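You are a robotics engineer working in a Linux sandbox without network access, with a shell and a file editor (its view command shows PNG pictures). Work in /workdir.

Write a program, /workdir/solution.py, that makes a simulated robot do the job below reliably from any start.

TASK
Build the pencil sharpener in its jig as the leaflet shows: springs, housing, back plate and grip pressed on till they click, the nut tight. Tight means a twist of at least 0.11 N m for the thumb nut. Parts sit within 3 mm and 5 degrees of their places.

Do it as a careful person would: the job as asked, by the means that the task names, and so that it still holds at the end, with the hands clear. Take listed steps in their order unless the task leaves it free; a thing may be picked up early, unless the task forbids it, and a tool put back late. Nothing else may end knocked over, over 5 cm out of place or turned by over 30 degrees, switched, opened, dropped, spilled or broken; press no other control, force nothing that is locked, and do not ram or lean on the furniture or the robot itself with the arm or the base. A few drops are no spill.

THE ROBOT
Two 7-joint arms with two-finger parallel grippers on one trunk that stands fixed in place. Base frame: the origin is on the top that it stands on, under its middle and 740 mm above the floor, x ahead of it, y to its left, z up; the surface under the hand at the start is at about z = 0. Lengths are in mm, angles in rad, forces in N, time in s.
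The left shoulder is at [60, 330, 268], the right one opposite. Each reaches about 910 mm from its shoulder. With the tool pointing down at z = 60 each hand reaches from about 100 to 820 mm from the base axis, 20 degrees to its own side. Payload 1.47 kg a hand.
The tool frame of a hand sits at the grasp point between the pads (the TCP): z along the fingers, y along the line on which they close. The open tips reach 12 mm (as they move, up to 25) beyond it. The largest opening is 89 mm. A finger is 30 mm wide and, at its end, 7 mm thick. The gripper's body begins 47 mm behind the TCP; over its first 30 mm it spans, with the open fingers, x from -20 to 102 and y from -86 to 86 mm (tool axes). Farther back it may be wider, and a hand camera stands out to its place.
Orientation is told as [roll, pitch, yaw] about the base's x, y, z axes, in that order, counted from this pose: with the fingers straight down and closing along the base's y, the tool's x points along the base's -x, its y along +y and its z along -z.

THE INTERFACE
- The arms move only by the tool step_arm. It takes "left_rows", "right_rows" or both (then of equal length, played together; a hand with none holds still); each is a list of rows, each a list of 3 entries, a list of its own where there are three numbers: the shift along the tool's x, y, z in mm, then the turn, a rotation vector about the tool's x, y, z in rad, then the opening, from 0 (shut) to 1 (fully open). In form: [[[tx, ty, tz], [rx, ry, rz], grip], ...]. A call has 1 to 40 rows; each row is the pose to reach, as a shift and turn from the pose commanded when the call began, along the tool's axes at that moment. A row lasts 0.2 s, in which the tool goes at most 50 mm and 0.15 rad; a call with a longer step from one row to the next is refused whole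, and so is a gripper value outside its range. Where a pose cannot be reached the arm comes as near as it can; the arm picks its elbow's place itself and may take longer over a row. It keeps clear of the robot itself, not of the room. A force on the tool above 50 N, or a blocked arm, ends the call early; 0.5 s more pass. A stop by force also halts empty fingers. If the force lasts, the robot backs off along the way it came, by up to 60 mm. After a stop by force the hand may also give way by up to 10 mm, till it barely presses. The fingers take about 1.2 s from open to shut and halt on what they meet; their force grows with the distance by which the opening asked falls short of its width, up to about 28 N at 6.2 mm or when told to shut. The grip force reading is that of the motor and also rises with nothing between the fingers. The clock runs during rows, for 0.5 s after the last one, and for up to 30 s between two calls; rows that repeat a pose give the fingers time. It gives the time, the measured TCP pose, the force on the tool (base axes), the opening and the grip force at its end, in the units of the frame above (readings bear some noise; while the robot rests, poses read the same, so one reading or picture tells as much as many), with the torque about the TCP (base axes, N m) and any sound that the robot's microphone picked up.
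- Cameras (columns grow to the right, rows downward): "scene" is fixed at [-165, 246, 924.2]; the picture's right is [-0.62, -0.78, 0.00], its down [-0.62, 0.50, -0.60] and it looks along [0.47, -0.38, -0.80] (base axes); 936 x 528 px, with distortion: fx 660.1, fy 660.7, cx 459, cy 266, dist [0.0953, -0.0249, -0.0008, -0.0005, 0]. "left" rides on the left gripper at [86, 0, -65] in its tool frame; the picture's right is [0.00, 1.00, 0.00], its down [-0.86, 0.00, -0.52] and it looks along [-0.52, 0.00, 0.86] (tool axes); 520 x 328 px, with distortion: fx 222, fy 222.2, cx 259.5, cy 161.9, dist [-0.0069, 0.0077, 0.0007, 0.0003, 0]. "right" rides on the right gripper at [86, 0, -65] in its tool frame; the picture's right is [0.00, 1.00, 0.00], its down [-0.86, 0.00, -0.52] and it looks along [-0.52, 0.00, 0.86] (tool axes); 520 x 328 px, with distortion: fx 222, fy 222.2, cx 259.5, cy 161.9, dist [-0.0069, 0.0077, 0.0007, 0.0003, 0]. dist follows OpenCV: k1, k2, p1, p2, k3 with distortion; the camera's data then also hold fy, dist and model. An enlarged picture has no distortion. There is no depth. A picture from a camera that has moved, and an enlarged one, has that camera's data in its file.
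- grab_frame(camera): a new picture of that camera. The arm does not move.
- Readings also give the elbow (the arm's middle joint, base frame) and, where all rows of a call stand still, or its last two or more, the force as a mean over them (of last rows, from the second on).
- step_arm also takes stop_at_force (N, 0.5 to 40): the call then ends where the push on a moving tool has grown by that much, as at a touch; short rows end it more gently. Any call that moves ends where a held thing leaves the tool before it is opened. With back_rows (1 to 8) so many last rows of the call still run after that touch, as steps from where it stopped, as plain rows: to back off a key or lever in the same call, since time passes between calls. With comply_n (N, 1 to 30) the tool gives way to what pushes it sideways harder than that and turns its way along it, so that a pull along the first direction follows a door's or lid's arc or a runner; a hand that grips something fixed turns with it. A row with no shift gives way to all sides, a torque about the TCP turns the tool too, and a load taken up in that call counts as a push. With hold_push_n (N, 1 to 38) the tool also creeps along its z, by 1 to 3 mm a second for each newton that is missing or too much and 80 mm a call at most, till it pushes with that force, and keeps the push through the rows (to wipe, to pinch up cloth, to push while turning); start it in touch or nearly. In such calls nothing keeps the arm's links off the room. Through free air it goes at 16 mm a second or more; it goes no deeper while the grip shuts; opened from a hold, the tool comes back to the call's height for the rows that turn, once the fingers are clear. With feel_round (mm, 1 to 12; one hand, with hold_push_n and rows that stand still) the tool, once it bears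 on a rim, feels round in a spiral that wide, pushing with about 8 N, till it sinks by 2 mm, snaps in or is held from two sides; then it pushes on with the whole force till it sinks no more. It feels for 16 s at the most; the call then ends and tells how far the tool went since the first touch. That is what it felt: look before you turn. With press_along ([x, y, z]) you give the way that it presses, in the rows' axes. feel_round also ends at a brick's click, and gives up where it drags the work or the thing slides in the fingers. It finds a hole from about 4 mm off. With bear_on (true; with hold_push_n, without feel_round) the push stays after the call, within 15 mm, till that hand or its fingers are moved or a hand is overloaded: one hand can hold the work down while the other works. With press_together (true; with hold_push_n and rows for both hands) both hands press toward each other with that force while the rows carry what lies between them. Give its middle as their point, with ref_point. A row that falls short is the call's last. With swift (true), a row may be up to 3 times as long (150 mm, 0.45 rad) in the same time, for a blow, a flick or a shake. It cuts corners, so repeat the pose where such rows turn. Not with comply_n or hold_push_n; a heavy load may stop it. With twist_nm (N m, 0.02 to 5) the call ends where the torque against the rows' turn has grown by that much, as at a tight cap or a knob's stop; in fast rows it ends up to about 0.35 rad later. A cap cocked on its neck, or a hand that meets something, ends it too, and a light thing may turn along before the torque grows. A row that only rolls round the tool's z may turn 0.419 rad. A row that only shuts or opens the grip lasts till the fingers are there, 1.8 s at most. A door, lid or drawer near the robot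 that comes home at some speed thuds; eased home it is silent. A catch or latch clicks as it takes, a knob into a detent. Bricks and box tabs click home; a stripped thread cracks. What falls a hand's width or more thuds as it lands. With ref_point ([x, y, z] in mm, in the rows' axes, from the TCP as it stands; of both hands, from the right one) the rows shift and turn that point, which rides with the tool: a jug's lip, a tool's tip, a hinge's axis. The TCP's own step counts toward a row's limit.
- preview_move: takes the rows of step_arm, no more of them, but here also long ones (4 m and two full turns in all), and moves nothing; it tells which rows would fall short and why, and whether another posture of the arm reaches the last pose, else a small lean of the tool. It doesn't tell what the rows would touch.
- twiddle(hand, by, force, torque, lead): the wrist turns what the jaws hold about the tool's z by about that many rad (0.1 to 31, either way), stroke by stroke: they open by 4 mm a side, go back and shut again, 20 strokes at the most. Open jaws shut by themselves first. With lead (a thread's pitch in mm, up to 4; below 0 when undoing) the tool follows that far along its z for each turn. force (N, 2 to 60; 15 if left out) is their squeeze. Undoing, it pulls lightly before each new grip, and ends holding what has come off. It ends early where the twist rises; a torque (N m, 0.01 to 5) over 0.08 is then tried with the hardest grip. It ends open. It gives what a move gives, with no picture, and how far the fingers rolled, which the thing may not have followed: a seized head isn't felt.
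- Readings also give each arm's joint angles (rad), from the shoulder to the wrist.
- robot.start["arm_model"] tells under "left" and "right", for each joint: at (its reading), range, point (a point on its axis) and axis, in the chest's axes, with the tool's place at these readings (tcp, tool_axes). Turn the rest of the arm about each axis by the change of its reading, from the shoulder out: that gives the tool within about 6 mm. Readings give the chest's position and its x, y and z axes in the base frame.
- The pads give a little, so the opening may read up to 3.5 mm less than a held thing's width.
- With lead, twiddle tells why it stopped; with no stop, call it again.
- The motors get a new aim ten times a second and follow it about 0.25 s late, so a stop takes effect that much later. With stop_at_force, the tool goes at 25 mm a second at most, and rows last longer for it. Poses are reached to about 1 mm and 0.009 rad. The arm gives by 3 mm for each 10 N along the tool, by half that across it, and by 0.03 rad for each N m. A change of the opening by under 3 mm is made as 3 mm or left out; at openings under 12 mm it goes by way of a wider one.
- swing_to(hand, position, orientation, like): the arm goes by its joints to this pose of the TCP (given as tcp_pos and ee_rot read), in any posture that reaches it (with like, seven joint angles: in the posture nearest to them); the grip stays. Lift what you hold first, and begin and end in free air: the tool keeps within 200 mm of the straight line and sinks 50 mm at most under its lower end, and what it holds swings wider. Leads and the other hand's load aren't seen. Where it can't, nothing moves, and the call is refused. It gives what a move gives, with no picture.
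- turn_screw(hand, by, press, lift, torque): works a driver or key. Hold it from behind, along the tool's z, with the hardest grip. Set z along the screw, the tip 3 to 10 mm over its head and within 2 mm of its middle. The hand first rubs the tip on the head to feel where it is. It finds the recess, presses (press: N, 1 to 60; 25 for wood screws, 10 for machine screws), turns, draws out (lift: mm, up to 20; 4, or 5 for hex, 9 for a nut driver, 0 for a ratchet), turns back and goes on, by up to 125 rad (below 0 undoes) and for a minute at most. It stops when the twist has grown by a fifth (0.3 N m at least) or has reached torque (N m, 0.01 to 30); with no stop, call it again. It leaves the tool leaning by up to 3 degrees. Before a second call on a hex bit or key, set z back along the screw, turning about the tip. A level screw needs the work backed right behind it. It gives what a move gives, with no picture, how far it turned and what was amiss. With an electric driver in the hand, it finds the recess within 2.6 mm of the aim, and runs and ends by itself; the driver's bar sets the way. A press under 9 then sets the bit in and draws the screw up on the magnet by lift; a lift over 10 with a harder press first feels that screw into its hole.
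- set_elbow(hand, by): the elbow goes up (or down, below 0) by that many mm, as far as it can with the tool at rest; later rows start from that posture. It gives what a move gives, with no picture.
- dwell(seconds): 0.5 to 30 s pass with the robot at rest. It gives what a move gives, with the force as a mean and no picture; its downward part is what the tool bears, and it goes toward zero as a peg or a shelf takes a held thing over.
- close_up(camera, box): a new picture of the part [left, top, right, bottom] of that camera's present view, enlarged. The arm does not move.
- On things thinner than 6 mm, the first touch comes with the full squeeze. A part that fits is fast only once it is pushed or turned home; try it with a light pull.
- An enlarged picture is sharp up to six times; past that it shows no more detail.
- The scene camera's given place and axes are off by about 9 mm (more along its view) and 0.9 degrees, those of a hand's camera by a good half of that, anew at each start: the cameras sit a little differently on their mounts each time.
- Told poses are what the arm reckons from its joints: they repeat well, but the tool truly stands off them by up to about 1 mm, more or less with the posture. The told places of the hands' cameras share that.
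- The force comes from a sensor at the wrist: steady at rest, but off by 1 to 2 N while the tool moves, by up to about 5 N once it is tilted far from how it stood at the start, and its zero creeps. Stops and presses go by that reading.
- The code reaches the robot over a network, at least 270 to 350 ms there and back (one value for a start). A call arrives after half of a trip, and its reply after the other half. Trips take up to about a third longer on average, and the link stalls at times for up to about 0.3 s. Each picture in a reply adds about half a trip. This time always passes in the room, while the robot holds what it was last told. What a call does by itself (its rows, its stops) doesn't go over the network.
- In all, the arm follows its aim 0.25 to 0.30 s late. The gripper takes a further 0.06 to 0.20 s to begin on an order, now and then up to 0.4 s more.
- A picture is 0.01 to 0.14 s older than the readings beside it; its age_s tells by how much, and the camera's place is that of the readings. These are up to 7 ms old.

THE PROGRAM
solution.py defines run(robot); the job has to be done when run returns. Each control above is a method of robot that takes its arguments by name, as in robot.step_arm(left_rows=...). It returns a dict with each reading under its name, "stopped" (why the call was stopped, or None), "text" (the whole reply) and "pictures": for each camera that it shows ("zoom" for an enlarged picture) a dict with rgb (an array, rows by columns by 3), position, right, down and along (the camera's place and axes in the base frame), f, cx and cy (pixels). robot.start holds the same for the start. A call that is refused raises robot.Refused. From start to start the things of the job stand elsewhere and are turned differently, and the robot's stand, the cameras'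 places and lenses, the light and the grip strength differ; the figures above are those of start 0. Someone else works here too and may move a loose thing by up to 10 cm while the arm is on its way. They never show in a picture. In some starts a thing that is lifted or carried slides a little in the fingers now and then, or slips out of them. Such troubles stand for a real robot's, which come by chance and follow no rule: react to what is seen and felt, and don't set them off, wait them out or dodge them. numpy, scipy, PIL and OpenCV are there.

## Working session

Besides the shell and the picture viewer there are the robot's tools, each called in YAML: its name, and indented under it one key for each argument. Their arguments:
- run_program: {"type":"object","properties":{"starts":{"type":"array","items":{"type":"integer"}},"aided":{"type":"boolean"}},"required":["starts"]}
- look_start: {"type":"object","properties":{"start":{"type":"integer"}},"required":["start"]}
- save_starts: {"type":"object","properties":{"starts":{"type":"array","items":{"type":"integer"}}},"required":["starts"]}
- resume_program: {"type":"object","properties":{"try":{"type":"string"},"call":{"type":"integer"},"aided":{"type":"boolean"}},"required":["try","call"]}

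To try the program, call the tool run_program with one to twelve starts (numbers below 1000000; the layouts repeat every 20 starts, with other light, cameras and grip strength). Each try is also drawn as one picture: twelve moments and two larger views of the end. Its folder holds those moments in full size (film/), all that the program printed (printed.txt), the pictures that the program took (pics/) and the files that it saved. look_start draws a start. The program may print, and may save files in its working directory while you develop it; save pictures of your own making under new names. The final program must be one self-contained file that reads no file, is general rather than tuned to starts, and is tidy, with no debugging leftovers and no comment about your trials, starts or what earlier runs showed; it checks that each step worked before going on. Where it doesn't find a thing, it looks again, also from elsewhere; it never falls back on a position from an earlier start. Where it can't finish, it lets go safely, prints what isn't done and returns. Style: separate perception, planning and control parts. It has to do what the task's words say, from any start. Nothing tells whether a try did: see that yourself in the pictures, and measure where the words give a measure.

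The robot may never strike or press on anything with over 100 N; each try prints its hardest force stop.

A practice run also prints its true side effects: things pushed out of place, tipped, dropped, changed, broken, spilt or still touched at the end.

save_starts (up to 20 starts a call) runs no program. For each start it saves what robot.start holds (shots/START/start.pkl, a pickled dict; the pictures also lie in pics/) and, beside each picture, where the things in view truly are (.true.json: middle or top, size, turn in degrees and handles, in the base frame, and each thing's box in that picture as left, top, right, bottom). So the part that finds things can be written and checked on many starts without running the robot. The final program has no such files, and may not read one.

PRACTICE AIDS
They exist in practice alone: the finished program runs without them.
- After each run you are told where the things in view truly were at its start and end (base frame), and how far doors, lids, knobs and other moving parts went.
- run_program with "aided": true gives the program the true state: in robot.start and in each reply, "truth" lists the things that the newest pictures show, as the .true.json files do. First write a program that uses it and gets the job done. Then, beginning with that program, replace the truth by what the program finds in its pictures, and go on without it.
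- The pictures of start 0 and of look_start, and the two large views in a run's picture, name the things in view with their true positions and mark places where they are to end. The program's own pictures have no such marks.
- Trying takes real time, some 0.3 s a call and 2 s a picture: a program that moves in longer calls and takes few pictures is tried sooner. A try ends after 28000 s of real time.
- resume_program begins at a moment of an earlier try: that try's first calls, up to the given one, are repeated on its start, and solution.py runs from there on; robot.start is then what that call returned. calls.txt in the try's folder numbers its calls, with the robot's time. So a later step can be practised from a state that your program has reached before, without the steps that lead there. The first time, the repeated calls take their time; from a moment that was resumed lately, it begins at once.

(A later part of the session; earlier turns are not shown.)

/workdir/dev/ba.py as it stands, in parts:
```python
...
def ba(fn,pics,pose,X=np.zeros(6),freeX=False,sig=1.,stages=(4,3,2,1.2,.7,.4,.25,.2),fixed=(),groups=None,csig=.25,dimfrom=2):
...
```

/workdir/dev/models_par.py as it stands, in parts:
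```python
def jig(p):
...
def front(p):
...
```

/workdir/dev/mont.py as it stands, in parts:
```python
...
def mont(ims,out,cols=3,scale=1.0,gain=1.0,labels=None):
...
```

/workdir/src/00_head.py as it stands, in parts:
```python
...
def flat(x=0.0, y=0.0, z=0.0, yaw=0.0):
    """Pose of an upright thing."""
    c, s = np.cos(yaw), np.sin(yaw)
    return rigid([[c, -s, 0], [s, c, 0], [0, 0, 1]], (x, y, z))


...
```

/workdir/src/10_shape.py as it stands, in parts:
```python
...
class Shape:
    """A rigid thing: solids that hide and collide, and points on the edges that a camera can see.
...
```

```bash
cd /workdir; cat dev/models_par.py dev/ba.py dev/t1.py dev/x1.py
```

```text
def jig(p):
    s=Shape(1.2)
    s.box(p['x0'],p['x1'],-p['w'],p['w'],0,p['t'],'dark',corners=(p['rc'],p['rc']),foot=.5)
    s.box(p['b0'],p['b1'],-p['bw'],p['bw'],p['t'],p['h'],'grey')
    s.box(p['b1'],p['l1'],-p['lw'],p['lw'],p['t'],p['lh'],'grey')
    def post(x0,x1,y0,y1,low):
        y0,y1=sorted((y0,y1)); c=p['c']
        s.solid(rectangle(x0,x1,y0,y1),low,p['ph']-p['cz'],'yellow'); s.solid(rectangle(x0+c,x1-c,y0+c,y1-c),p['ph']-p['cz'],p['ph'],'yellow')
        s.uprights(x0,x1,y0,y1,low,p['ph']-p['cz']); s.rim(x0,x1,y0,y1,p['ph']-p['cz']); s.rim(x0+c,x1-c,y0+c,y1-c,p['ph']); s.rim(x0,x1,y0,y1,low)
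    for k in (1,-1):
        s.box(-26-p['ew'],-26+p['ew'],k*p['w'],k*p['el'],0,p['et'],'dark')
        post(p['s0'],p['s1'],k*p['yi'],k*p['yo'],p['t']); post(p['f0'],p['f1'],k*p['yi'],k*p['yo'],p['t'])
        post(-52-p['e1'],-52-p['e0'],k*p['ey0'],k*p['ey1'],p['t']); post(p['e0'],p['e1'],k*p['ty0'],k*p['ty1'],p['t'])
        s.box(p['g0'],p['g1'],k*p['gy0'],k*p['gy1'],p['t'],p['h'],'grey'); s.box(p['k0'],p['k1'],k*p['ky0'],k*p['ky1'],p['t'],p['kh'],'grey')
    return s
jig.p=dict(x0=-95,x1=55,w=46,t=8,rc=5,b0=-86,b1=-27,bw=35,h=20,l1=-23.3,lw=20,lh=14,c=1,cz=1.5,ph=26,ew=11,el=66,et=3,s0=-80,s1=-68,f0=11,f1=23,yi=29.3,yo=34.3,e0=30.3,e1=34.3,ey0=12,ey1=24,ty0=16,ty1=22,g0=10,g1=24,gy0=23.3,gy1=34,k0=23.3,k1=28,ky0=16,ky1=21,kh=14)
def front(p):
    s=Shape(1.0)
    s.box(p['x0'],p['x1'],-p['w'],p['w'],0,p['t'],'teal',corners=(p['r0'],p['r1']),bevel=.5,holes=[rectangle(p['w0'],p['w1'],-p['ww'],p['ww']),circle(0,0,p['rc'])]+[circle(k*p['hx'],k*p['hy'],p['hr']) for k in(1,-1)])
    for z in (0,p['t']):
        s.rim(p['w0'],p['w1'],-p['ww'],p['ww'],z,side=-1); s.arc(0,0,z,p['rc'],side=-1)
        for k in (1,-1): s.arc(k*p['hx'],k*p['hy'],z,p['hr'],side=-1)
    s.cylinder(0,0,p['bo'],p['t'],p['bh'],'teal',bore=p['bi'])
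    for k in (1,-1):
        s.cylinder(k*p['px'],-k*p['py'],p['pr'],p['t'],p['pz'],'teal'); s.pin(k*p['px'],-k*p['py'],p['qr'],p['pz'],p['qz'],'teal',p['qt'])
        s.box(p['l0'],p['l1'],k*p['li'],k*p['lo'],p['t'],p['lz'],'teal',bevel=.6,weight=.4)
    s.box(p['li']+1,p['lo']+1,-9,9,p['t'],p['lz'],'teal',bevel=.6,weight=.4); s.box(-53-p['lo'],-53-p['li'],-9,9,p['t'],p['lz'],'teal',bevel=.6,weight=.4)
    return s
front.p=dict(x0=-82,x1=30,w=29,t=8,r0=4,r1=14,w0=-75.7,w1=-32.7,ww=23.5,rc=4.5,hx=16.5,hy=16.5,hr=3.1,bo=11,bi=8.5,bh=12,px=16.5,py=16.5,pr=4.2,pz=48,qr=2,qz=58,qt=1.2,l0=-21,l1=9,li=24.1,lo=26.1,lz=12)
def chuck(p):
    s=Shape(1.0)
    s.box(-p['a'],p['a'],-p['w'],p['w'],0,p['t'],'brass',corners=(p['r'],p['r']),bevel=p['b'],holes=[circle(0,0,p['h'])])
    s.arc(0,0,p['t']-.5,p['h'],side=-1)
    for k in (1,-1):
        s.pin(k*p['x'],k*p['y'],p['pr'],p['t'],p['pz'],'steel',p['pt']); s.box(p['a'],p['tx'],k*p['t0'],k*p['t1'],0,p['tz'],'cream',bevel=1,weight=.5)
    return s
chuck.p=dict(a=23,w=23,t=12,r=8,b=1,h=5.5,x=16.5,y=16.5,pr=2.5,pz=46,pt=1.5,tx=40,t0=5,t1=13,tz=10.5)
def back(p):
    s=Shape(1.2)
    s.box(p['x0'],p['x1'],-p['w'],p['w'],p['z0'],p['t'],'teal',corners=(p['r0'],p['r1']),bevel=p['b'],holes=[circle(0,0,p['h'])]); s.arc(0,0,p['t'],p['h'],side=-1)
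    return s
back.p=dict(x0=-82,x1=30,w=29,z0=3,t=11,r0=4,r1=14,b=.6,h=4.5)
def housing(p):
    s=Shape(1.5); t=p['t']
    s.box(-82,p['x1'],-p['w'],p['w'],0,p['h'],'red',corners=(p['r0'],p['r1']),holes=[rectangle(-82+t,p['x1']-t,-p['w']+t,p['w']-t,(p['i0'],p['i1']))])
    for z in (0,p['h']): s.rim(-82+t,p['x1']-t,-p['w']+t,p['w']-t,z,(p['i0'],p['i1']),side=-1)
    return s
housing.p=dict(x1=30,w=29,h=52,r0=4,r1=14,t=2.5,i0=1.5,i1=11.5)
def drawer(p):
    s=Shape(1.0)
    s.box(-p['a'],p['a'],-p['w'],p['w'],0,p['h'],'clear'); s.rim(p['s0'],p['s1'],-p['sw'],p['sw'],p['h']+.1,weight=2)
    return s
drawer.p=dict(a=21,w=23,h=54,s0=13,s1=17,sw=18)
def bush(p):
    s=Shape(.5); s.cylinder(0,0,p['r'],0,p['h'],'brass',bore=p['b'],bevel=.4); return s
bush.p=dict(r=8,h=14,b=4.2)
def collar(p):
    s=Shape(.5); s.cylinder(0,0,p['r'],0,p['h'],'black',bore=p['b'],bevel=.4); return s
collar.p=dict(r=9,h=8,b=4.6)
def crank(p):
    s=Shape(.6); L,a,b,t=p['L'],p['a'],p['b'],p['t']; al=np.arcsin((a-b)/L)
    u=np.linspace(-np.pi/2-al,np.pi/2+al,14); v=np.linspace(np.pi/2+al,1.5*np.pi-al,12); q=p['q']
    s.solid(np.r_[np.c_[a*np.cos(u),a*np.sin(u)],np.c_[-L+b*np.cos(v),b*np.sin(v)]],0,t,'steel',[rectangle(-q,q,-q,q)])
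    for z in (0,t):
        s.arc(0,0,z,a,u[0],u[-1]-u[0]); s.arc(-L,0,z,b,v[0],v[-1]-v[0])
        for k in(1,-1): s.line((-a*np.sin(al),k*a*np.cos(al),z),(-L-b*np.sin(al),k*b*np.cos(al),z),(0,k,.5))
    s.rim(-q,q,-q,q,t,side=-1); s.pin(-L,0,p['pr'],t,p['pz'],'steel',p['pt']); s.flanks(0,0,a,0,t); s.flanks(-L,0,b,0,t)
    return s
crank.p=dict(L=45,a=9,b=7,t=8,q=3.1,pr=2.4,pz=24,pt=1.5)
import pickle,sys
for f in ['00_head','10_shape','20_view']: exec(open(f'/workdir/src/{f}.py').read())
exec(open('/workdir/dev/models_par.py').read())
sys.path.insert(0,'/workdir/dev'); from mont import mont
np.set_printoptions(suppress=True,linewidth=170,precision=3)
TAPE={'mode':'rec','v':[],'i':0}; _c=Shape.count
def count(self,l,least=2):
    if TAPE['mode']=='rec': n=_c(self,l,least); TAPE['v'].append(n); return n
    TAPE['i']+=1; return TAPE['v'][TAPE['i']-1]
Shape.count=count
def build(fn,p,rec=False):
    TAPE['mode']='rec' if rec else 'play'; TAPE['i']=0
    if rec: TAPE['v']=[]
    return fn(p)
def told(p): return rigid(Rotation.from_matrix(np.array([p['right'],p['down'],p['along']]).T).as_matrix(),p['position'])
def overlay(v,tr,gain=1.4):
    im=cv2.resize(np.clip(v.rgb[:,:,::-1]*gain,0,255).astype(np.uint8),None,fx=2,fy=2,interpolation=cv2.INTER_CUBIC)
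    q=tr.match(np.zeros(len(tr.index)),1.)[2] if len(tr.index) else []
    for (x,y),k in zip(tr.pixels*2+.5,q): cv2.circle(im,(int(x*8),int(y*8)),7,(0,255,0) if k>.3 else (0,0,255),-1,cv2.LINE_AA,3)
    return im
def ba(fn,pics,pose,X=np.zeros(6),freeX=False,sig=1.,stages=(4,3,2,1.2,.7,.4,.25,.2),fixed=(),groups=None,csig=.25,dimfrom=2):
    p=dict(fn.p); keys=[k for k in p if k not in fixed]; p0=np.array([p[k] for k in keys],float); nd=len(keys)
    groups=groups or [tuple(np.round(q['tool'][:3].ravel(),2)) for q in pics]; gs=sorted(set(groups)); gi=[gs.index(g) for g in groups]
    th=np.r_[p0,np.zeros(6),X,np.zeros(6*len(gs))]; th0=th.copy()
    views=[View(q,told(q)) for q in pics]; C0=[v.pose.copy() for v in views]
    def state(th,i): return pose@from_vector(th[nd:nd+6]),C0[i]@from_vector(th[nd+6:nd+12])@from_vector(th[nd+12+6*gi[i]:nd+18+6*gi[i]])
    for si,w in enumerate(stages):
        sd=np.r_[np.full(nd,sig if si>=dimfrom else 1e-4),20,20,1 if not freeX else .01,1e-4,1e-4,.5,([5]*3+[.01]*3) if freeX else [1e-4]*6,([csig]*3+[.001]*3)*len(gs)]
        for rep in range(2):
            sh=build(fn,{**p,**dict(zip(keys,th[:nd]))},True)
            shs=[build(fn,{**p,**dict(zip(keys,th[:nd]+.01*np.eye(nd)[j]))}) for j in range(nd)]
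            TR=[];JJ=[]
            for i,v in enumerate(views):
                B,v.pose=state(th,i); tr=EdgeTrace(v,sh,B,[],2.5*w,1. if w<1.5 else 2.); TR.append(tr); J=np.zeros((len(tr.index),len(th)))
                for j in range(nd): J[:,j]=tr.displacement(contour(shs[j],B,v.pose[:3,3])[0][tr.index])/.01
                loc=apply(inverse(B),tr.points); keep=v.pose
                for j in list(range(nd,nd+12))+list(range(nd+12+6*gi[i],nd+18+6*gi[i])):
                    t2=th.copy(); t2[j]+=1e-4; B2,v.pose=state(t2,i); J[:,j]=tr.displacement(apply(B2,loc))/1e-4
                v.pose=keep; J[np.abs(J[:,:nd]).max(1)>10*tr.scale]=0; JJ.append(J)
            d=np.zeros(len(th))
            for it in range(8):
                H=np.diag(1/sd**2); g=(th0-th-d)/sd**2
                for tr,J in zip(TR,JJ):
                    if not len(J): continue
                    wd=max(.8,w*tr.scale); r,c,_=tr.match(J@d,wd); W=c*tr.weights/(wd**2*3); H+=J.T@(J*W[:,None]); g+=J.T@(W*r)
                d+=np.linalg.solve(H,g)
            th=th+d
    cov=np.sqrt(np.diag(np.linalg.inv(H)))
    print(fn.__name__,' '.join(f'{k}={v:.2f}'+('?' if c>.15 else '') for k,v,c in zip(keys,th,cov)))
    print(' pose',to_vector(state(th,0)[0]),'X',th[nd+6:nd+12],'cam rms',th[nd+12:].reshape(-1,6).std(0),'score',np.mean([np.average(t.match(np.zeros(len(t.index)),1.)[2],weights=t.weights) for t in TR if len(t.index)]).round(2))
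    return th[nd+6:nd+12],[overlay(v,t) for v,t in zip(views,TR)]
exec(open('/workdir/dev/ba.py').read())
L=pickle.load(open('runs/011_start8/a.pkl','rb'))
X,ims=ba(jig,L[2:23],flat(262+36,-113-4,0,0),freeX=True,sig=2,stages=(4,3,2,1.5,1,.7,.5,.3,.2,.2))
np.save('dev/X8r.npy',X)
mont([ims[i] for i in (1,2,11,19)],'pics/m.png',2,.9)
import numpy as np, cv2, time, pickle, os
from scipy.spatial.transform import Rotation as Rot
R0=np.diag([-1.,1,-1])
def T(R=np.eye(3),p=(0,0,0)):
    M=np.eye(4);M[:3,:3]=R;M[:3,3]=p;return M
def down(p,yaw=0,pitch=0,roll=0): return T(Rot.from_euler('xyz',[roll,pitch,yaw]).as_matrix()@R0,p)
def inv(M): return np.linalg.inv(M)
class Kin:
    def __init__(s,m,chest):
        s.at=np.array(m['at']); s.lim=np.array(m['range']); s.pt=np.array(m['point'])+chest; s.ax=np.array(m['axis']); s.ax/=np.linalg.norm(s.ax,axis=1)[:,None]
        s.M=T(Rot.from_matrix(np.array(m['tool_axes']).T).as_matrix(),np.array(m['tcp'])+chest)
    def fk(s,q):
        n=len(q); R=np.tile(np.eye(3),(n,1,1)); t=np.zeros((n,3)); P=[];A=[]
        for j in range(7):
            p=R@s.pt[j]+t; P.append(p); A.append(R@s.ax[j])
            R=R@Rot.from_rotvec(np.outer(q[:,j]-s.at[j],s.ax[j])).as_matrix(); t=p-R@s.pt[j]
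        return R@s.M[:3,:3],R@s.M[:3,3]+t,np.stack(P,1),np.stack(A,1)
    def ik(s,G,q):
        q=q.copy()
        for it in range(40):
            R,p,P,A=s.fk(q)
            e=np.c_[G[:3,3]-p,300*Rot.from_matrix(G[:3,:3]@R.transpose(0,2,1)).as_rotvec()]
            J=np.concatenate([np.cross(A,p[:,None]-P),300*A],2).transpose(0,2,1); J[:,:,2]=0
            d=(J.transpose(0,2,1)@np.linalg.solve(J@J.transpose(0,2,1)+100*np.eye(6),e[...,None]))[...,0]
            q+=d/np.maximum(1,np.abs(d).max(1,keepdims=True)/.5)
        q=(q-s.lim.mean(1)+np.pi)%(2*np.pi)+s.lim.mean(1)-np.pi
        ok=(np.linalg.norm(e,axis=1)<1)&(q>s.lim[:,0]+.03).all(1)&(q<s.lim[:,1]-.03).all(1)
        return q[ok]
    def best(s,G):
        d=G[:3,3]-s.pt[0]; az=np.arctan2(d[1],d[0])*s.ax[0,2]
        seeds=np.array([[az-j3,.3,j3,2.2,0,.8,j7] for j3 in [0,.3,-.3,.6,-.6,1,-1] for j7 in [-2,0,2]])
        q=s.ik(G,seeds)
        if not len(q): return None
        c=np.abs(q[:,2])+np.abs(q[:,4])+5*np.maximum(0,np.abs(q[:,6])-2.8)
        return q[c.argmin()]
class X:
    def __init__(s,robot):
        s.r=robot; s.last=robot.start; s.log=[]
        s.kin={h:Kin(robot.start['arm_model'][h],np.array(robot.start['chest position'])) for h in ['left','right']}
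        s.truth={}; s.note(robot.start)
    def note(s,r):
        k=0
        for t in r.get('truth',[]):
            n=t['name']
            if n=='feed spring': n+=str(k); k+=1
            s.truth[n]=t
    def pose(s,h): return T(Rot.from_euler('xyz',s.last[h+'_ee_rot']).as_matrix()@R0,s.last[h+'_tcp_pos'])
    def move(s,h,G,grip=1.0,step=40,**k):
        P=s.pose(h); D=inv(P)@G
        rv=Rot.from_matrix(D[:3,:3]).as_rotvec()
        n=int(max(1,np.ceil(np.linalg.norm(D[:3,3])/step),np.ceil(np.linalg.norm(rv)/0.13)))
        rows=[[(D[:3,3]*i/n).tolist(),(rv*i/n).tolist(),grip] for i in range(1,n+1)]
        s.last=s.r.step_arm(**{h+'_rows':rows},**k); s.rep(h,G,'move')
        return s.last
    def rep(s,h,G,w):
        E=inv(G)@s.pose(h)
        print(h,w,'t',s.last['time_s'],'err',E[:3,3].round(1),Rot.from_matrix(E[:3,:3]).as_rotvec().round(3),s.last['stopped'],s.last[h+'_joint angles'])
    def swing(s,h,G):
        q=s.kin[h].best(G)
        if q is None: print('no ik'); return False
        try:
            s.last=s.r.swing_to(hand=h,position=G[:3,3].tolist(),orientation=Rot.from_matrix(G[:3,:3]@R0).as_euler('xyz').tolist(),like=q.tolist())
        except s.r.Refused as e:
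            print('refused',e); return False
        s.rep(h,G,'swing'); return True
    def shot(s,h,p,rad,name):
        P=s.pose(h); c=P@np.array([86,0,-65,1.]); R=P[:3,:3]@np.array([[0,-.856,-.517],[1,0,0],[0,-.517,.856]])
        q=R.T@(np.array(p)-c[:3]); u=259.5+222*q[0]/q[2]; v=161.9+222*q[1]/q[2]; w=max(222*rad/q[2],27)
        r=s.r.close_up(camera=h,box=[max(0,u-w*1.585),max(0,v-w),min(520,u+w*1.585),min(328,v+w)])
        s.keep(r,'zoom',h,name)
    def keep(s,r,k,h,name):
        pic=r['pictures'][k]; pic['tool']=s.pose(h) if h!='scene' else None; pic['name']=name; pic['hand']=h; pic['truth']=r.get('truth'); pic['q']=s.last.get(h+'_joint angles')
        s.log.append(pic); s.note(r)
    def wide(s,h,name='wide'): s.keep(s.r.grab_frame(camera=h),h,h,name)
    def look(s,h,p,yaw,height,rad,name,pitch=0,ahead=0):
        G=down([0,0,0],yaw,pitch); R=G[:3,:3]; a=R@np.array([-np.sin(.543+ahead),0,np.cos(.543+ahead)]); c=R@np.array([86,0,-65])
        d=(height+c[2]-p[2])/-a[2]
        G[:3,3]=np.array(p)-a*d-c
        if not s.swing(h,G): return False
        s.last=s.r.dwell(seconds=.5)
        if rad: s.shot(h,p,rad,name)
        else: s.wide(h,name)
        return True
    def dump(s,n): pickle.dump(s.log,open(n,'wb'))
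def swing_any(x,h,G):
    k=x.kin[h]; rng=np.random.default_rng(0); q0=np.array(x.last[h+'_joint angles'])
    seeds=q0+rng.normal(0,1,(200,7))*[.7,.5,.6,.6,2,1,2]
    q=k.ik(G,seeds)
    if not len(q): print('no ik'); return False
    R,p,P,A=k.fk(q)
    c=np.abs(q-q0)@[1,1,1,1,.4,.4,.1]+np.maximum(0,450-P[:,3,2])/50
    try:
        x.last=x.r.swing_to(hand=h,position=G[:3,3].tolist(),orientation=Rot.from_matrix(G[:3,:3]@R0).as_euler('xyz').tolist(),like=q[c.argmin()].tolist())
    except x.r.Refused as e:
        print('refused',e); return False
    x.rep(h,G,'swing'); return True
def scene_shot(x,p,rad,name,h):
    c=x.r.start['pictures']['scene']; q=np.array([c['right'],c['down'],c['along']])@(np.array(p)-c['position'])
    uv,_=cv2.projectPoints(q[None],np.zeros(3),np.zeros(3),np.array([[c['f'],0,c['cx']],[0,c['fy'],c['cy']],[0,0,1]]),c['dist']); u,v=uv[0,0]
    w=max(c['f']*rad/q[2],44)
    r=x.r.close_up(camera='scene',box=[max(0,u-w*1.77),max(0,v-w),min(936,u+w*1.77),min(528,v+w)]); x.keep(r,'zoom',h,name); x.log[-1]['hand']='scene'; x.log[-1]['grip']=x.last[h+'_grip_width']
def show_pose(x,h,mode,off=0):
    c=x.r.start['pictures']['scene']; P=np.array([250.,-20,500]); a=P-c['position']; a/=np.linalg.norm(a)
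    z=np.array([0,-1. if h=='left' else 1.,0]); z-=a*(a@z); z/=np.linalg.norm(z)
    R=np.c_[a,np.cross(z,a),z]
    if mode=='y': R=R@Rot.from_rotvec([0,0,np.pi/2]).as_matrix()
    if mode=='u': R=R@Rot.from_rotvec([0,-1.0,0]).as_matrix()
    if mode=='d': R=R@Rot.from_rotvec([0,-1.5,0]).as_matrix()
    return T(R,P-R[:,2]*off),P
def show_pose(x,h,mode,off=0):
    c=x.r.start['pictures']['scene']; P=np.array([140.,-170,520]) if h=='left' else np.array([150.,90,520]); a=P-c['position']; a/=np.linalg.norm(a)
    z=np.array([0,-1. if h=='left' else 1.,0]); z-=a*(a@z); z/=np.linalg.norm(z)
    R=np.c_[a,np.cross(z,a),z]
    if mode=='y': R=R@Rot.from_rotvec([0,0,np.pi/2]).as_matrix()
    if mode=='u': R=R@Rot.from_rotvec([0,-.8,0]).as_matrix()@Rot.from_rotvec([0,0,.5]).as_matrix()
    if mode=='d': R=R@Rot.from_rotvec([0,-1.45,0]).as_matrix()
    return T(R,P-R[:,2]*off),P
def tip(w): return 12+np.sqrt(55**2-(w/2-8.93)**2)-42.04
def grip(x,h,g):
    x.last=x.r.step_arm(**{h+'_rows':[[[0,0,0],[0,0,0],g]]}); print('grip',g,x.last[h+'_grip_width'],x.last[h+'_gripper_force'])
def study(x,h,n,w,zt,rad,off=(0,0),dy=90,modes='xud',zc=None):
    t=x.truth[n]; a=np.radians(t['yaw']); c=np.array(t['centre'][:2])+np.array([[np.cos(a),-np.sin(a)],[np.sin(a),np.cos(a)]])@off
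    yaw=a+np.radians(dy); yaw=(yaw+np.pi/2)%np.pi-np.pi/2
    z=zt+tip(w); g=min(1,(w+16)/88.8)
    print('==',n)
    if not x.swing(h,down([*c,200],yaw)): return
    x.wide(h); t=x.truth[n]; c=np.array(t['centre'][:2])+np.array([[np.cos(a),-np.sin(a)],[np.sin(a),np.cos(a)]])@off
    x.move(h,down([*c,110],yaw),g); x.move(h,down([*c,z],yaw),g,step=15); grip(x,h,0)
    x.shot(h,t['centre'],rad,n+' grasp')
    x.move(h,down([*c,z+40],yaw),0,step=10); x.move(h,down([*c,330],yaw),0)
    d=z-t['centre'][2]
    for m in modes:
        G,P=show_pose(x,h,m,d)
        if swing_any(x,h,G): scene_shot(x,P,rad,n+' '+m,h)
    x.swing(h,down([*c,330],yaw)); x.move(h,down([*c,z+30],yaw),0); x.move(h,down([*c,z+.5],yaw),0,step=8,stop_at_force=8); grip(x,h,g); x.move(h,down([*c,200],yaw),g)
def study(x,h,n,w,zt,rad,off=(0,0),dy=90,modes='xud',zc=None):
    print('==',n)
    def where():
        t=x.truth[n]; a=np.radians(t['yaw']); c=np.array(t['centre'][:2])+np.array([[np.cos(a),-np.sin(a)],[np.sin(a),np.cos(a)]])@off
        yaw=a+np.radians(dy); return t,c,(yaw+np.pi/2)%np.pi-np.pi/2
    z=zt+tip(w); g=min(1,(w+16)/88.8)
    for k in range(2):
        t,c,yaw=where()
        if not x.swing(h,down([*c,130],yaw)): return
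        x.wide(h)
    t,c,yaw=where()
    x.move(h,down([*c,110],yaw),g); x.move(h,down([*c,z],yaw),g,step=15); grip(x,h,0)
    x.shot(h,t['centre'],rad,n+' grasp')
    x.move(h,down([*c,z+40],yaw),0,step=10); x.move(h,down([*c,250],yaw),0); H=down([300,-20,400],np.pi/2 if h=='right' else -np.pi/2); x.swing(h,H)
    d=z-t['centre'][2]
    G0,P=show_pose(x,h,'x',d)
    if x.move(h,G0,0,step=25):
        Q=x.pose(h); scene_shot(x,Q[:3,3]+Q[:3,2]*d,rad,n+' x',h)
        for m in modes[1:]:
            G,P=show_pose(x,h,m,d)
            x.move(h,G,0); Q=x.pose(h); scene_shot(x,Q[:3,3]+Q[:3,2]*d,rad,n+' '+m,h)
        x.move(h,G0,0)
    x.move(h,H,0,step=25)
    x.swing(h,down([*c,200],yaw)); x.move(h,down([*c,z+30],yaw),0); x.move(h,down([*c,z+.5],yaw),0,step=8,stop_at_force=8); grip(x,h,g); x.move(h,down([*c,150],yaw),g)
```

View /workdir/pics/l1.png

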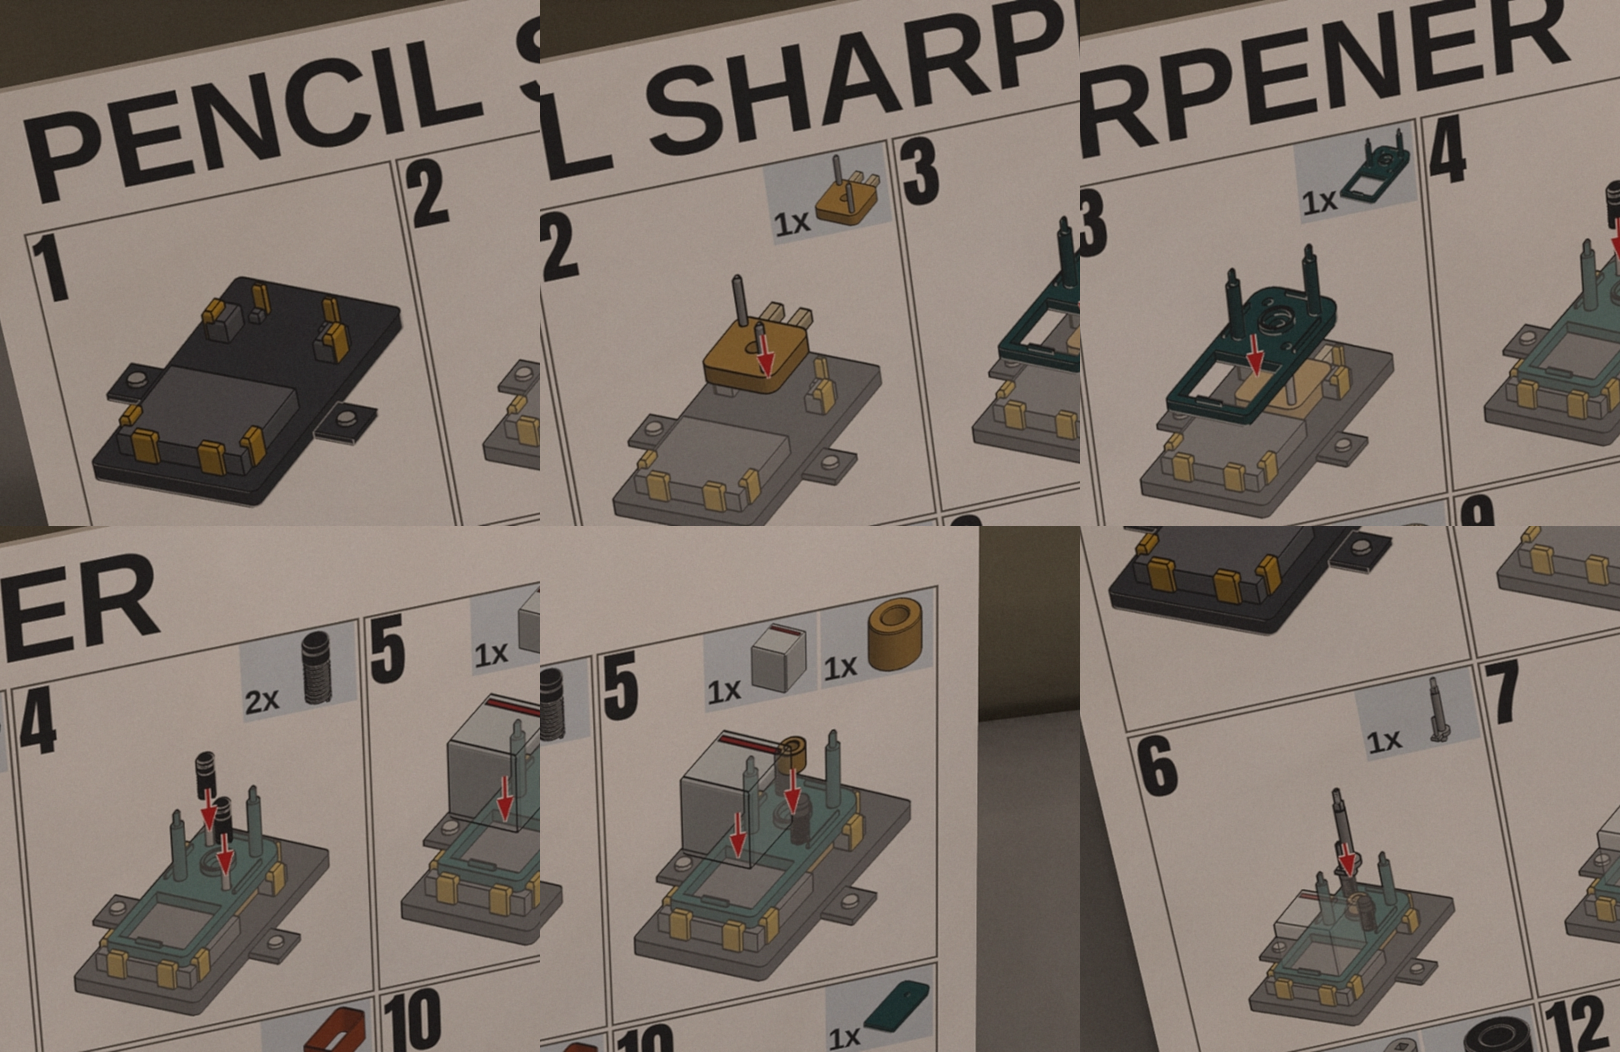

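View /workdir/pics/l2.png

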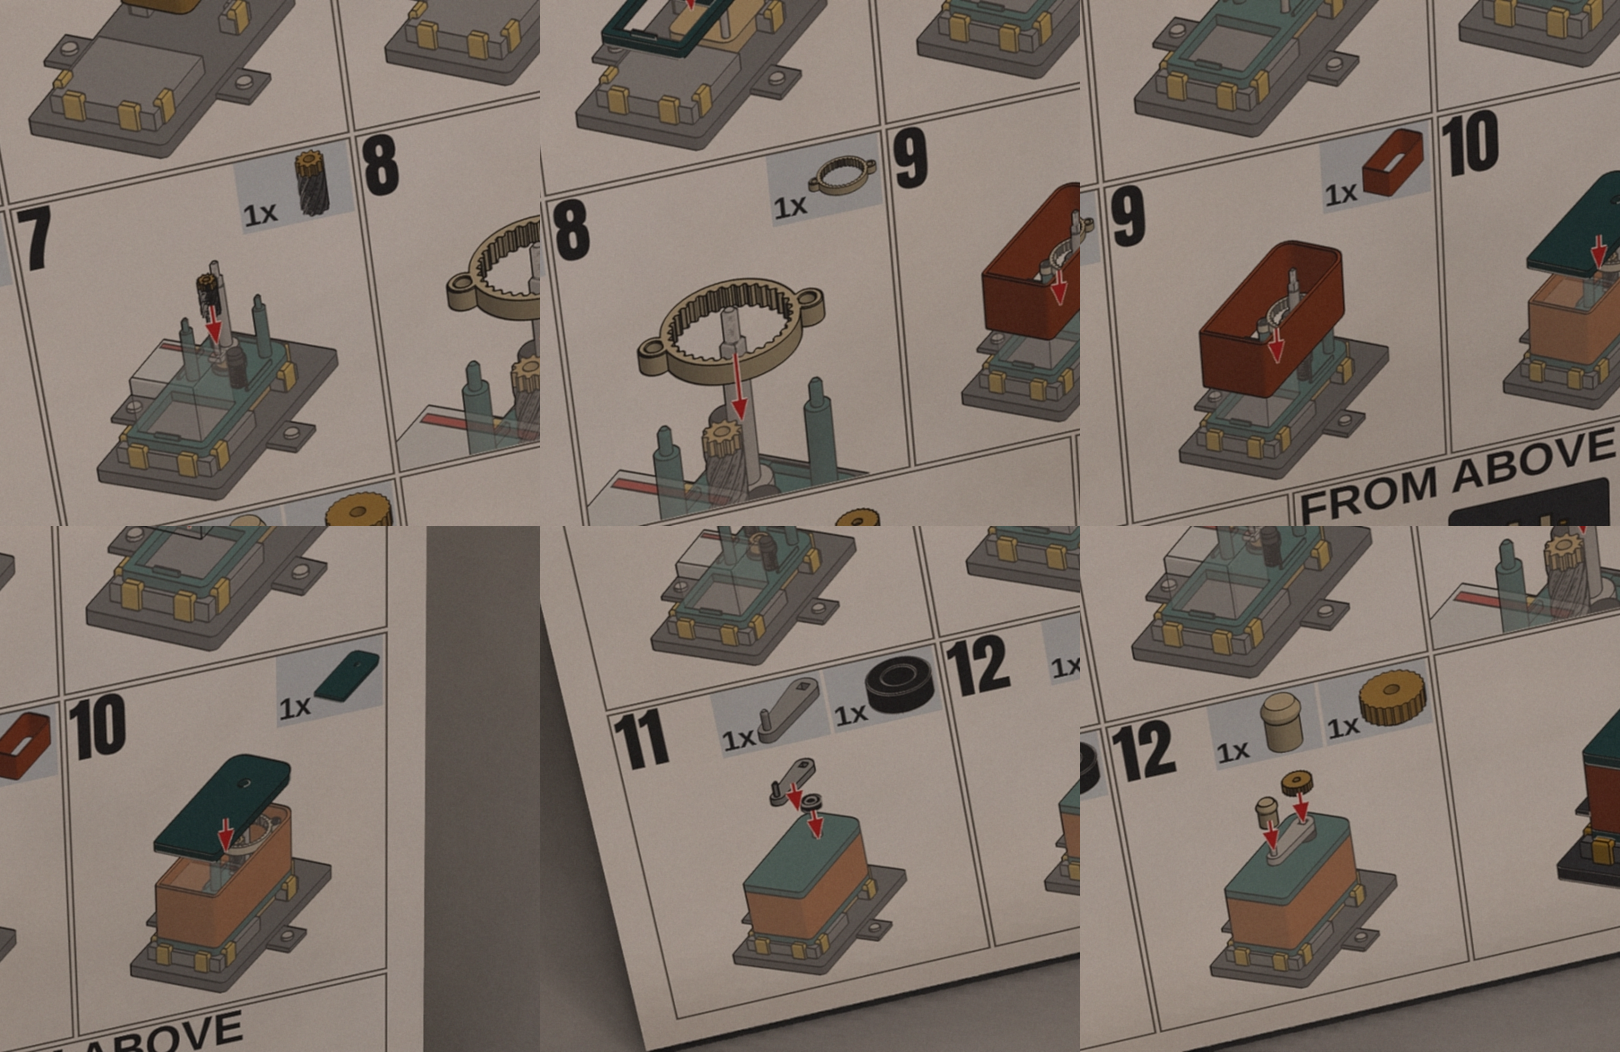

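View /workdir/pics/l3.png

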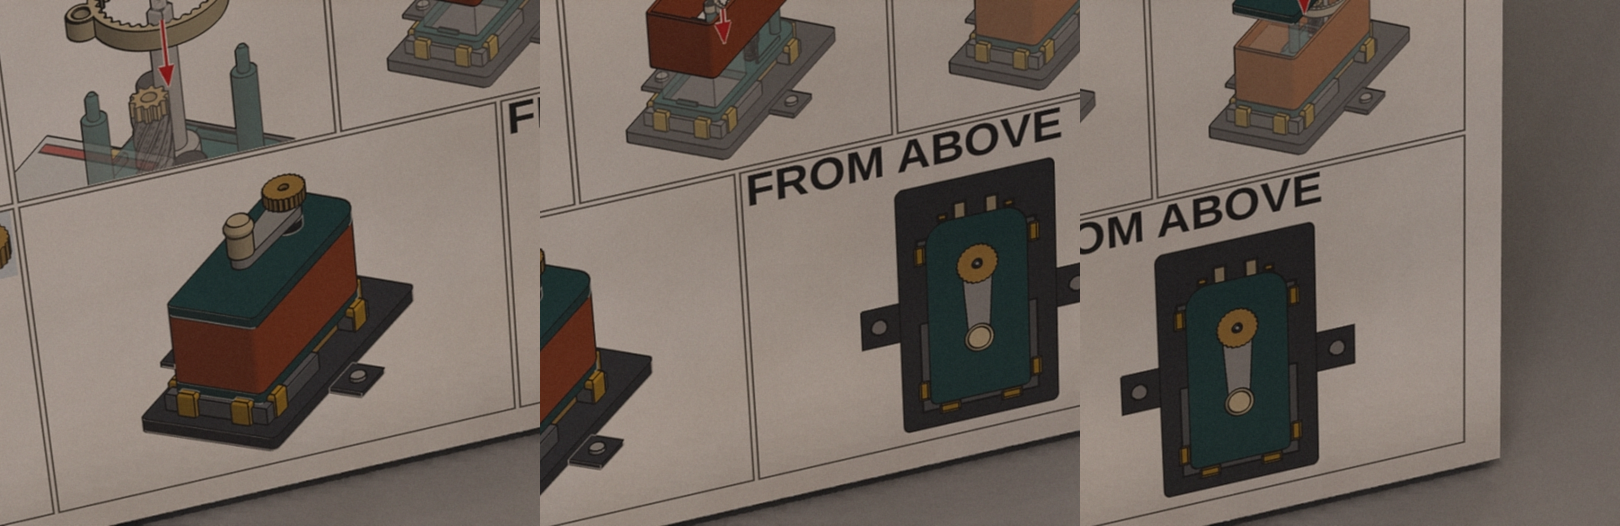

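View /workdir/start0/pics/000_scene.png

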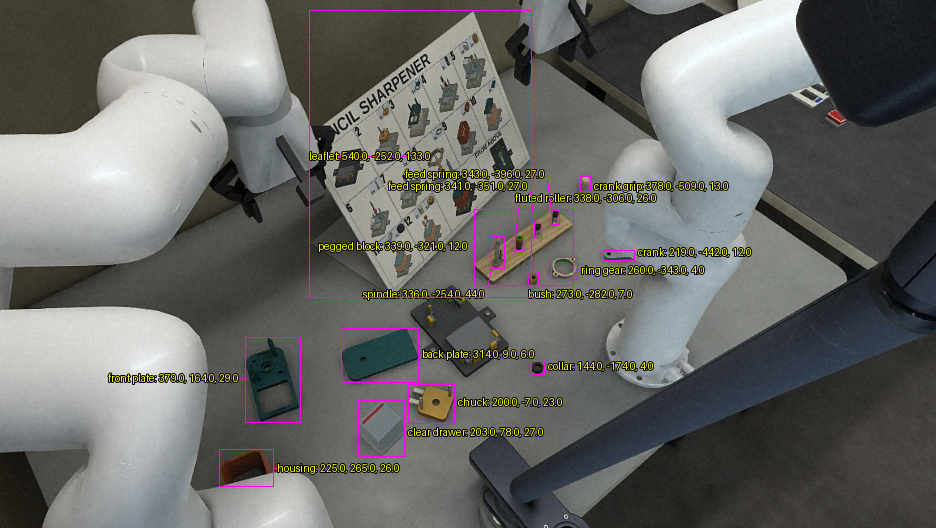

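```bash
cd /workdir; cat dev/mont.py dev/ortho.py; tail -40 solution.py; python -c "
import json;print(json.dumps(json.load(open('shots/0/pics/000_scene.true.json')))[:3000])" || ls -R shots/0
```

```text
import sys,cv2,numpy as np,glob
def mont(ims,out,cols=3,scale=1.0,gain=1.0,labels=None):
    h=max(i.shape[0] for i in ims); w=max(i.shape[1] for i in ims)
    L=[]
    for k,i in enumerate(ims):
        c=np.zeros((h,w,3),np.uint8); c[:i.shape[0],:i.shape[1]]=np.clip(i*gain,0,255)
        if scale!=1: c=cv2.resize(c,None,fx=scale,fy=scale,interpolation=cv2.INTER_AREA if scale<1 else cv2.INTER_CUBIC)
        cv2.putText(c,str(labels[k]) if labels else str(k),(3,14),0,.45,(0,255,255),1)
        L.append(c)
    while len(L)%cols: L.append(np.zeros_like(L[0]))
    cv2.imwrite(out,np.vstack([np.hstack(L[i:i+cols]) for i in range(0,len(L),cols)]))
if __name__=='__main__':
    out=sys.argv[1]; cols=int(sys.argv[2]); sc=float(sys.argv[3]); f=sys.argv[4:]
    mont([cv2.imread(x) for x in f],out,cols,sc,labels=[x.split('/')[-1][:-4] for x in f])
import numpy as np,cv2
def proj(c,P):
    q=(np.asarray(P,float)-c['position'])@np.array([c['right'],c['down'],c['along']]).T
    z=np.maximum(q[...,2],1e-3); x=q[...,0]/z; y=q[...,1]/z
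    if 'dist' in c:
        k1,k2,p1,p2,k3=c['dist']; r=x*x+y*y; r0=np.minimum(r,1.8); s=1+k1*r0+k2*r0*r0
        x,y=x*s+2*p1*x*y+p2*(r+2*x*x),y*s+p1*(r+2*y*y)+2*p2*x*y
    return np.stack([c['cx']+c['f']*x,c['cy']+c.get('fy',c['f'])*y],-1)
def ortho(c,x0,x1,y0,y1,s,z=0):
    X,Y=np.meshgrid(np.arange(x1,x0,-s),np.arange(y1,y0,-s),indexing='ij')
    uv=proj(c,np.stack([X,Y,np.full_like(X,z,float)],-1)).astype(np.float32)
    return cv2.remap(c['rgb'][:,:,::-1],uv[...,0],uv[...,1],cv2.INTER_LINEAR)
def plane(c,M,u0,u1,v0,v1,s,gain=1.0,grid=5):
    """picture on plane M (4x4; x->right, y->up), s px/mm"""
    U,V=np.meshgrid(np.arange(u0,u1,1/s),np.arange(v1,v0,-1/s))
    P=U[...,None]*M[:3,0]+V[...,None]*M[:3,1]+M[:3,3]
    uv=proj(c,P).astype(np.float32)
    o=np.clip(cv2.remap(c['rgb'][:,:,::-1],uv[...,0],uv[...,1],cv2.INTER_CUBIC)*float(gain),0,255).astype(np.uint8)
    for u in np.arange(np.ceil(u0/grid)*grid,u1,grid):
        for v in np.arange(np.ceil(v0/grid)*grid,v1,grid):
            x,y=int(round((u-u0)*s)),int(round((v1-v)*s)); o[max(0,y-1):y+2,x:x+1]=(0,255,0) if u and v else (0,0,255); o[y:y+1,max(0,x-1):x+2]=(0,255,0) if u and v else (0,0,255)
    for u in np.arange(np.ceil(u0/10)*10,u1,10): cv2.putText(o,'%d'%u,(int((u-u0)*s)-6,o.shape[0]-3),0,.35,(0,255,255),1)
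    for v in np.arange(np.ceil(v0/10)*10,v1,10): cv2.putText(o,'%d'%v,(0,int((v1-v)*s)+4),0,.35,(0,255,255),1)
    return o
        x.wide(h)
    t,c,yaw=where()
    x.move(h,down([*c,110],yaw),g); x.move(h,down([*c,z],yaw),g,step=15); grip(x,h,0)
    x.shot(h,t['centre'],rad,n+' grasp')
    x.move(h,down([*c,z+40],yaw),0,step=10); x.move(h,down([*c,250],yaw),0); H=down([300,-20,400],np.pi/2 if h=='right' else -np.pi/2); x.swing(h,H)
    d=z-t['centre'][2]
    G0,P=show_pose(x,h,'x',d)
    if x.move(h,G0,0,step=25):
        Q=x.pose(h); scene_shot(x,Q[:3,3]+Q[:3,2]*d,rad,n+' x',h)
        for m in modes[1:]:
            G,P=show_pose(x,h,m,d)
            x.move(h,G,0); Q=x.pose(h); scene_shot(x,Q[:3,3]+Q[:3,2]*d,rad,n+' '+m,h)
        x.move(h,G0,0)
    x.move(h,H,0,step=25)
    x.swing(h,down([*c,200],yaw)); x.move(h,down([*c,z+30],yaw),0); x.move(h,down([*c,z+.5],yaw),0,step=8,stop_at_force=8); grip(x,h,g); x.move(h,down([*c,150],yaw),g)
def run(robot):
    x=X(robot)
    x.move('left',down([400,350,420]))
    x.move('right',down([300,-520,420])); x.wide('right'); x.wide('scene')
    h='right'
    try:
        J=np.array([262,-113,15.])
        for yaw,pitch,ht in [(0,0,110),(-1.2,0,110),(-2.4,0,110),(2.6,0,110),(1.6,0,110),(-1.57,.543,110),(0,-.3,120),(1.6,-.3,120)]:
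            if x.look(h,J,yaw,ht,75,'jig',pitch):
                for d in (-38,38): x.shot(h,J+[d,0,0],45,'jig')
        def part(n,rad,ht,offs=(0,)):
            for yaw,pitch in [(-1.57 if h=='right' else 1.57,.543),(0.1,0),(-1.2 if h=='right' else -1.9,0),(2.9,0),(1.7,0)]:
                t=x.truth[n]; a=np.radians(t['yaw']); p=np.array(t['centre']); p[2]=min(p[2],12) if n not in('housing','clear drawer') else 35
                if x.look(h,p,yaw,ht,rad,n,pitch):
                    for o in offs[1:]: x.shot(h,p+o*np.array([-np.sin(a),np.cos(a),0]),rad*.6,n)
        part('chuck',40,90); part('back plate',62,70); part('clear drawer',45,100); part('front plate',62,95,(0,26,-26))
        x.swing(h,down([300,-100,250])); x.swing(h,down([300,-450,250])); part('crank',32,60); part('crank grip',18,60)
        x.swing('right',down([300,-560,420]))
        h='left'
        part('housing',65,100)
        x.swing(h,down([300,-100,250])); 
        for n,rad in [('ring gear',27),('collar',14),('bush',14)]:
            for yaw in [0,1.2,2.4,-2.2]: x.look(h,x.truth[n]['centre'],yaw,105 if n=='collar' else 60,rad,n)
            P=x.pose(h); P[2,3]=130; x.move(h,P)
    finally: x.dump('a.pkl')
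{"time_s": 0.0, "things": [{"name": "chuck", "centre": [200.0, -7.0, 23.0], "size": [46.0, 63.0, 46.0], "yaw": -58.0, "tilt": 0, "foot_top_z": [0.0, 46.0], "box": [408, 384, 454, 423]}, {"name": "front plate", "centre": [379.0, 164.0, 29.0], "size": [58.0, 112.0, 58.0], "yaw": -106.0, "tilt": 0, "foot_top_z": [0.0, 58.0], "box": [245, 337, 300, 422]}, {"name": "bush", "centre": [273.0, -282.0, 7.0], "size": [16.0, 16.0, 14.0], "yaw": -95.0, "tilt": 0, "foot_top_z": [0.0, 14.0], "box": [528, 273, 538, 285]}, {"name": "spindle", "centre": [336.0, -254.0, 44.0], "size": [23.0, 16.0, 84.0], "yaw": -87.0, "tilt": 0, "foot_top_z": [2.0, 86.0], "box": [491, 236, 504, 268]}, {"name": "fluted roller", "centre": [338.0, -306.0, 26.0], "size": [12.0, 12.0, 28.0], "yaw": -87.0, "tilt": 0, "foot_top_z": [12.0, 40.0], "box": [515, 235, 523, 250]}, {"name": "ring gear", "centre": [260.0, -343.0, 4.0], "size": [56.0, 42.0, 8.0], "yaw": -83.0, "tilt": 0, "foot_top_z": [0.0, 8.0], "box": [551, 257, 577, 279]}, {"name": "clear drawer", "centre": [203.0, 78.0, 27.0], "size": [46.0, 42.0, 54.0], "yaw": -80.0, "tilt": 0, "foot_top_z": [0.0, 54.0], "box": [358, 400, 404, 456]}, {"name": "collar", "centre": [144.0, -174.0, 4.0], "size": [18.0, 18.0, 8.0], "yaw": -107.0, "tilt": 0, "foot_top_z": [0.0, 8.0], "box": [531, 361, 544, 374]}, {"name": "crank", "centre": [219.0, -442.0, 12.0], "size": [61.0, 18.0, 24.0], "yaw": -128.0, "tilt": 0, "foot_top_z": [0.0, 24.0], "box": [603, 250, 634, 260]}, {"name": "feed spring", "centre": [341.0, -351.0, 27.0], "size": [11.0, 11.0, 29.0], "yaw": -87.0, "tilt": 0, "foot_top_z": [12.0, 41.0], "box": [534, 223, 541, 237]}, {"name": "feed spring", "centre": [343.0, -396.0, 27.0], "size": [11.0, 11.0, 29.0], "yaw": -87.0, "tilt": 0, "foot_top_z": [12.0, 41.0],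 "box": [551, 210, 559, 224]}, {"name": "housing", "centre": [225.0, 265.0, 26.0], "size": [58.0, 112.0, 52.0], "yaw": -102.0, "tilt": 0, "foot_top_z": [0.0, 52.0], "box": [219, 449, 273, 486]}, {"name": "back plate", "centre": [314.0, 9.0, 6.0], "size": [58.0, 112.0, 11.0], "yaw": -16.0, "tilt": 0, "foot_top_z": [0.0, 11.0], "box": [341, 328, 418, 382]}, {"name": "crank grip", "centre": [378.0, -509.0, 13.0], "size": [17.0, 17.0, 25.0], "yaw": -99.0, "tilt": 0, "foot_top_z": [0.0, 25.0], "box": [580, 176, 590, 191]}, {"name": "leaflet", "centre": [540.0, -252.0, 133.0], "size": [420.0, 193.0, 265.0], "yaw": -76.0, "tilt": 0, "foot_top_z": [0.0, 265.0], "box": [309, 10, 531, 297]}, {"name": "pegged block", "centre": [339.0, -321.0, 12.0], "size": [200.0, 50.0, 24.0], "yaw": -87.0, "tilt": 0, "foot_top_z": [0.0, 24.0], "box": [474, 209, 573, 285]}]}
```

```bash
cd /workdir; python - <<'E'
import re
s=open('dev/models_par.py').read()
i=s.index('def front(p)')
new='''def jig(p):
    s=Shape(1.2)
    s.box(p['x0'],p['x1'],-p['w'],p['w'],0,p['t'],'dark',corners=(p['rc'],p['rc']),foot=.5)
    s.box(p['b0'],p['b1'],-p['bw'],p['bw'],p['t'],p['h'],'grey')
    s.box(p['b1'],p['l1'],-p['lw'],p['lw'],p['t'],p['lh'],'grey')
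    def post(x0,x1,y0,y1,low):
        s.box(x0,x1,y0,y1,low,p['ph'],'yellow',bevel=p['c'])
    for k in (1,-1):
        s.box(-26-p['ew'],-26+p['ew'],k*p['w'],k*p['el'],0,p['et'],'dark')
        post(p['s0'],p['s1'],k*p['yi'],k*p['yo'],p['t']); post(p['f0'],p['f1'],k*p['yi'],k*p['yo'],p['t'])
        post(-52-p['n1'],-52-p['e0'],k*p['ey0'],k*p['ey1'],p['t']); post(p['e0'],p['e1'],k*p['ty0'],k*p['ty1'],p['t'])
        s.box(p['g0'],p['g1'],k*p['gy0'],k*p['gy1'],p['t'],p['h'],'grey'); s.box(p['k0'],p['k1'],k*p['ky0'],k*p['ky1'],p['t'],p['kh'],'grey')
    return s
jig.p=dict(x0=-96,x1=54,w=45,t=10,rc=4,b0=-85.5,b1=-29.6,bw=34,h=22.3,l1=-23.5,lw=20,lh=14,c=1,ph=28,ew=12,el=67,et=3,s0=-78,s1=-66,f0=6,f1=18,yi=29.6,yo=35.6,e0=30.6,e1=34,n1=36.6,ey0=12,ey1=24,ty0=16,ty1=22,g0=6,g1=21.5,gy0=23.5,gy1=34,k0=23.6,k1=29.8,ky0=16,ky1=22,kh=14)
'''
open('dev/models_par.py','w').write(new+s[i:])
E
cat > dev/t1.py <<'E'
exec(open('/workdir/dev/ba.py').read())
L=pickle.load(open('runs/011_start8/a.pkl','rb'))
X,ims=ba(jig,L[2:23],flat(296.06,-118.6,0,0),X=np.load('dev/X8r.npy'),freeX=True,sig=1,stages=(1.5,1,.7,.5,.3,.2,.2),dimfrom=0)
np.save('dev/X8r.npy',X)
mont([ims[i] for i in (2,4,11,19)],'pics/m.png',2,.9)
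mont([cv2.resize(L[i]['rgb'][:,:,::-1],None,fx=2,fy=2,interpolation=cv2.INTER_CUBIC) for i in (4,6,13,21)],'pics/m2.png',2,.9,gain=1.6)
E
time python dev/t1.py
```

```text
jig x0=-95.78? x1=53.81? w=44.83? t=9.38 rc=3.92 b0=-85.38? b1=-29.58 bw=33.96 h=22.30 l1=-23.47 lw=19.98 lh=13.72 c=-0.99 ph=25.55 ew=11.83 el=66.69? et=3.15 s0=-77.79? s1=-65.98? f0=6.13 f1=17.87? yi=29.73 yo=35.44 e0=30.66? e1=34.55? n1=36.32? ey0=12.05 ey1=23.87 ty0=16.16 ty1=21.78 g0=6.09 g1=21.39? gy0=24.24 gy1=35.34 k0=23.51? k1=29.72? ky0=15.95 ky1=21.97 kh=14.01
 pose [ 295.997 -118.633   -0.       0.      -0.      -0.003] X [ 2.998 -2.734  2.278  0.005 -0.006 -0.002] cam rms [0.106 0.133 0.113 0.001 0.    0.   ] score 0.72
real	0m19.695s
user	0m22.129s
sys	0m0.525s
```

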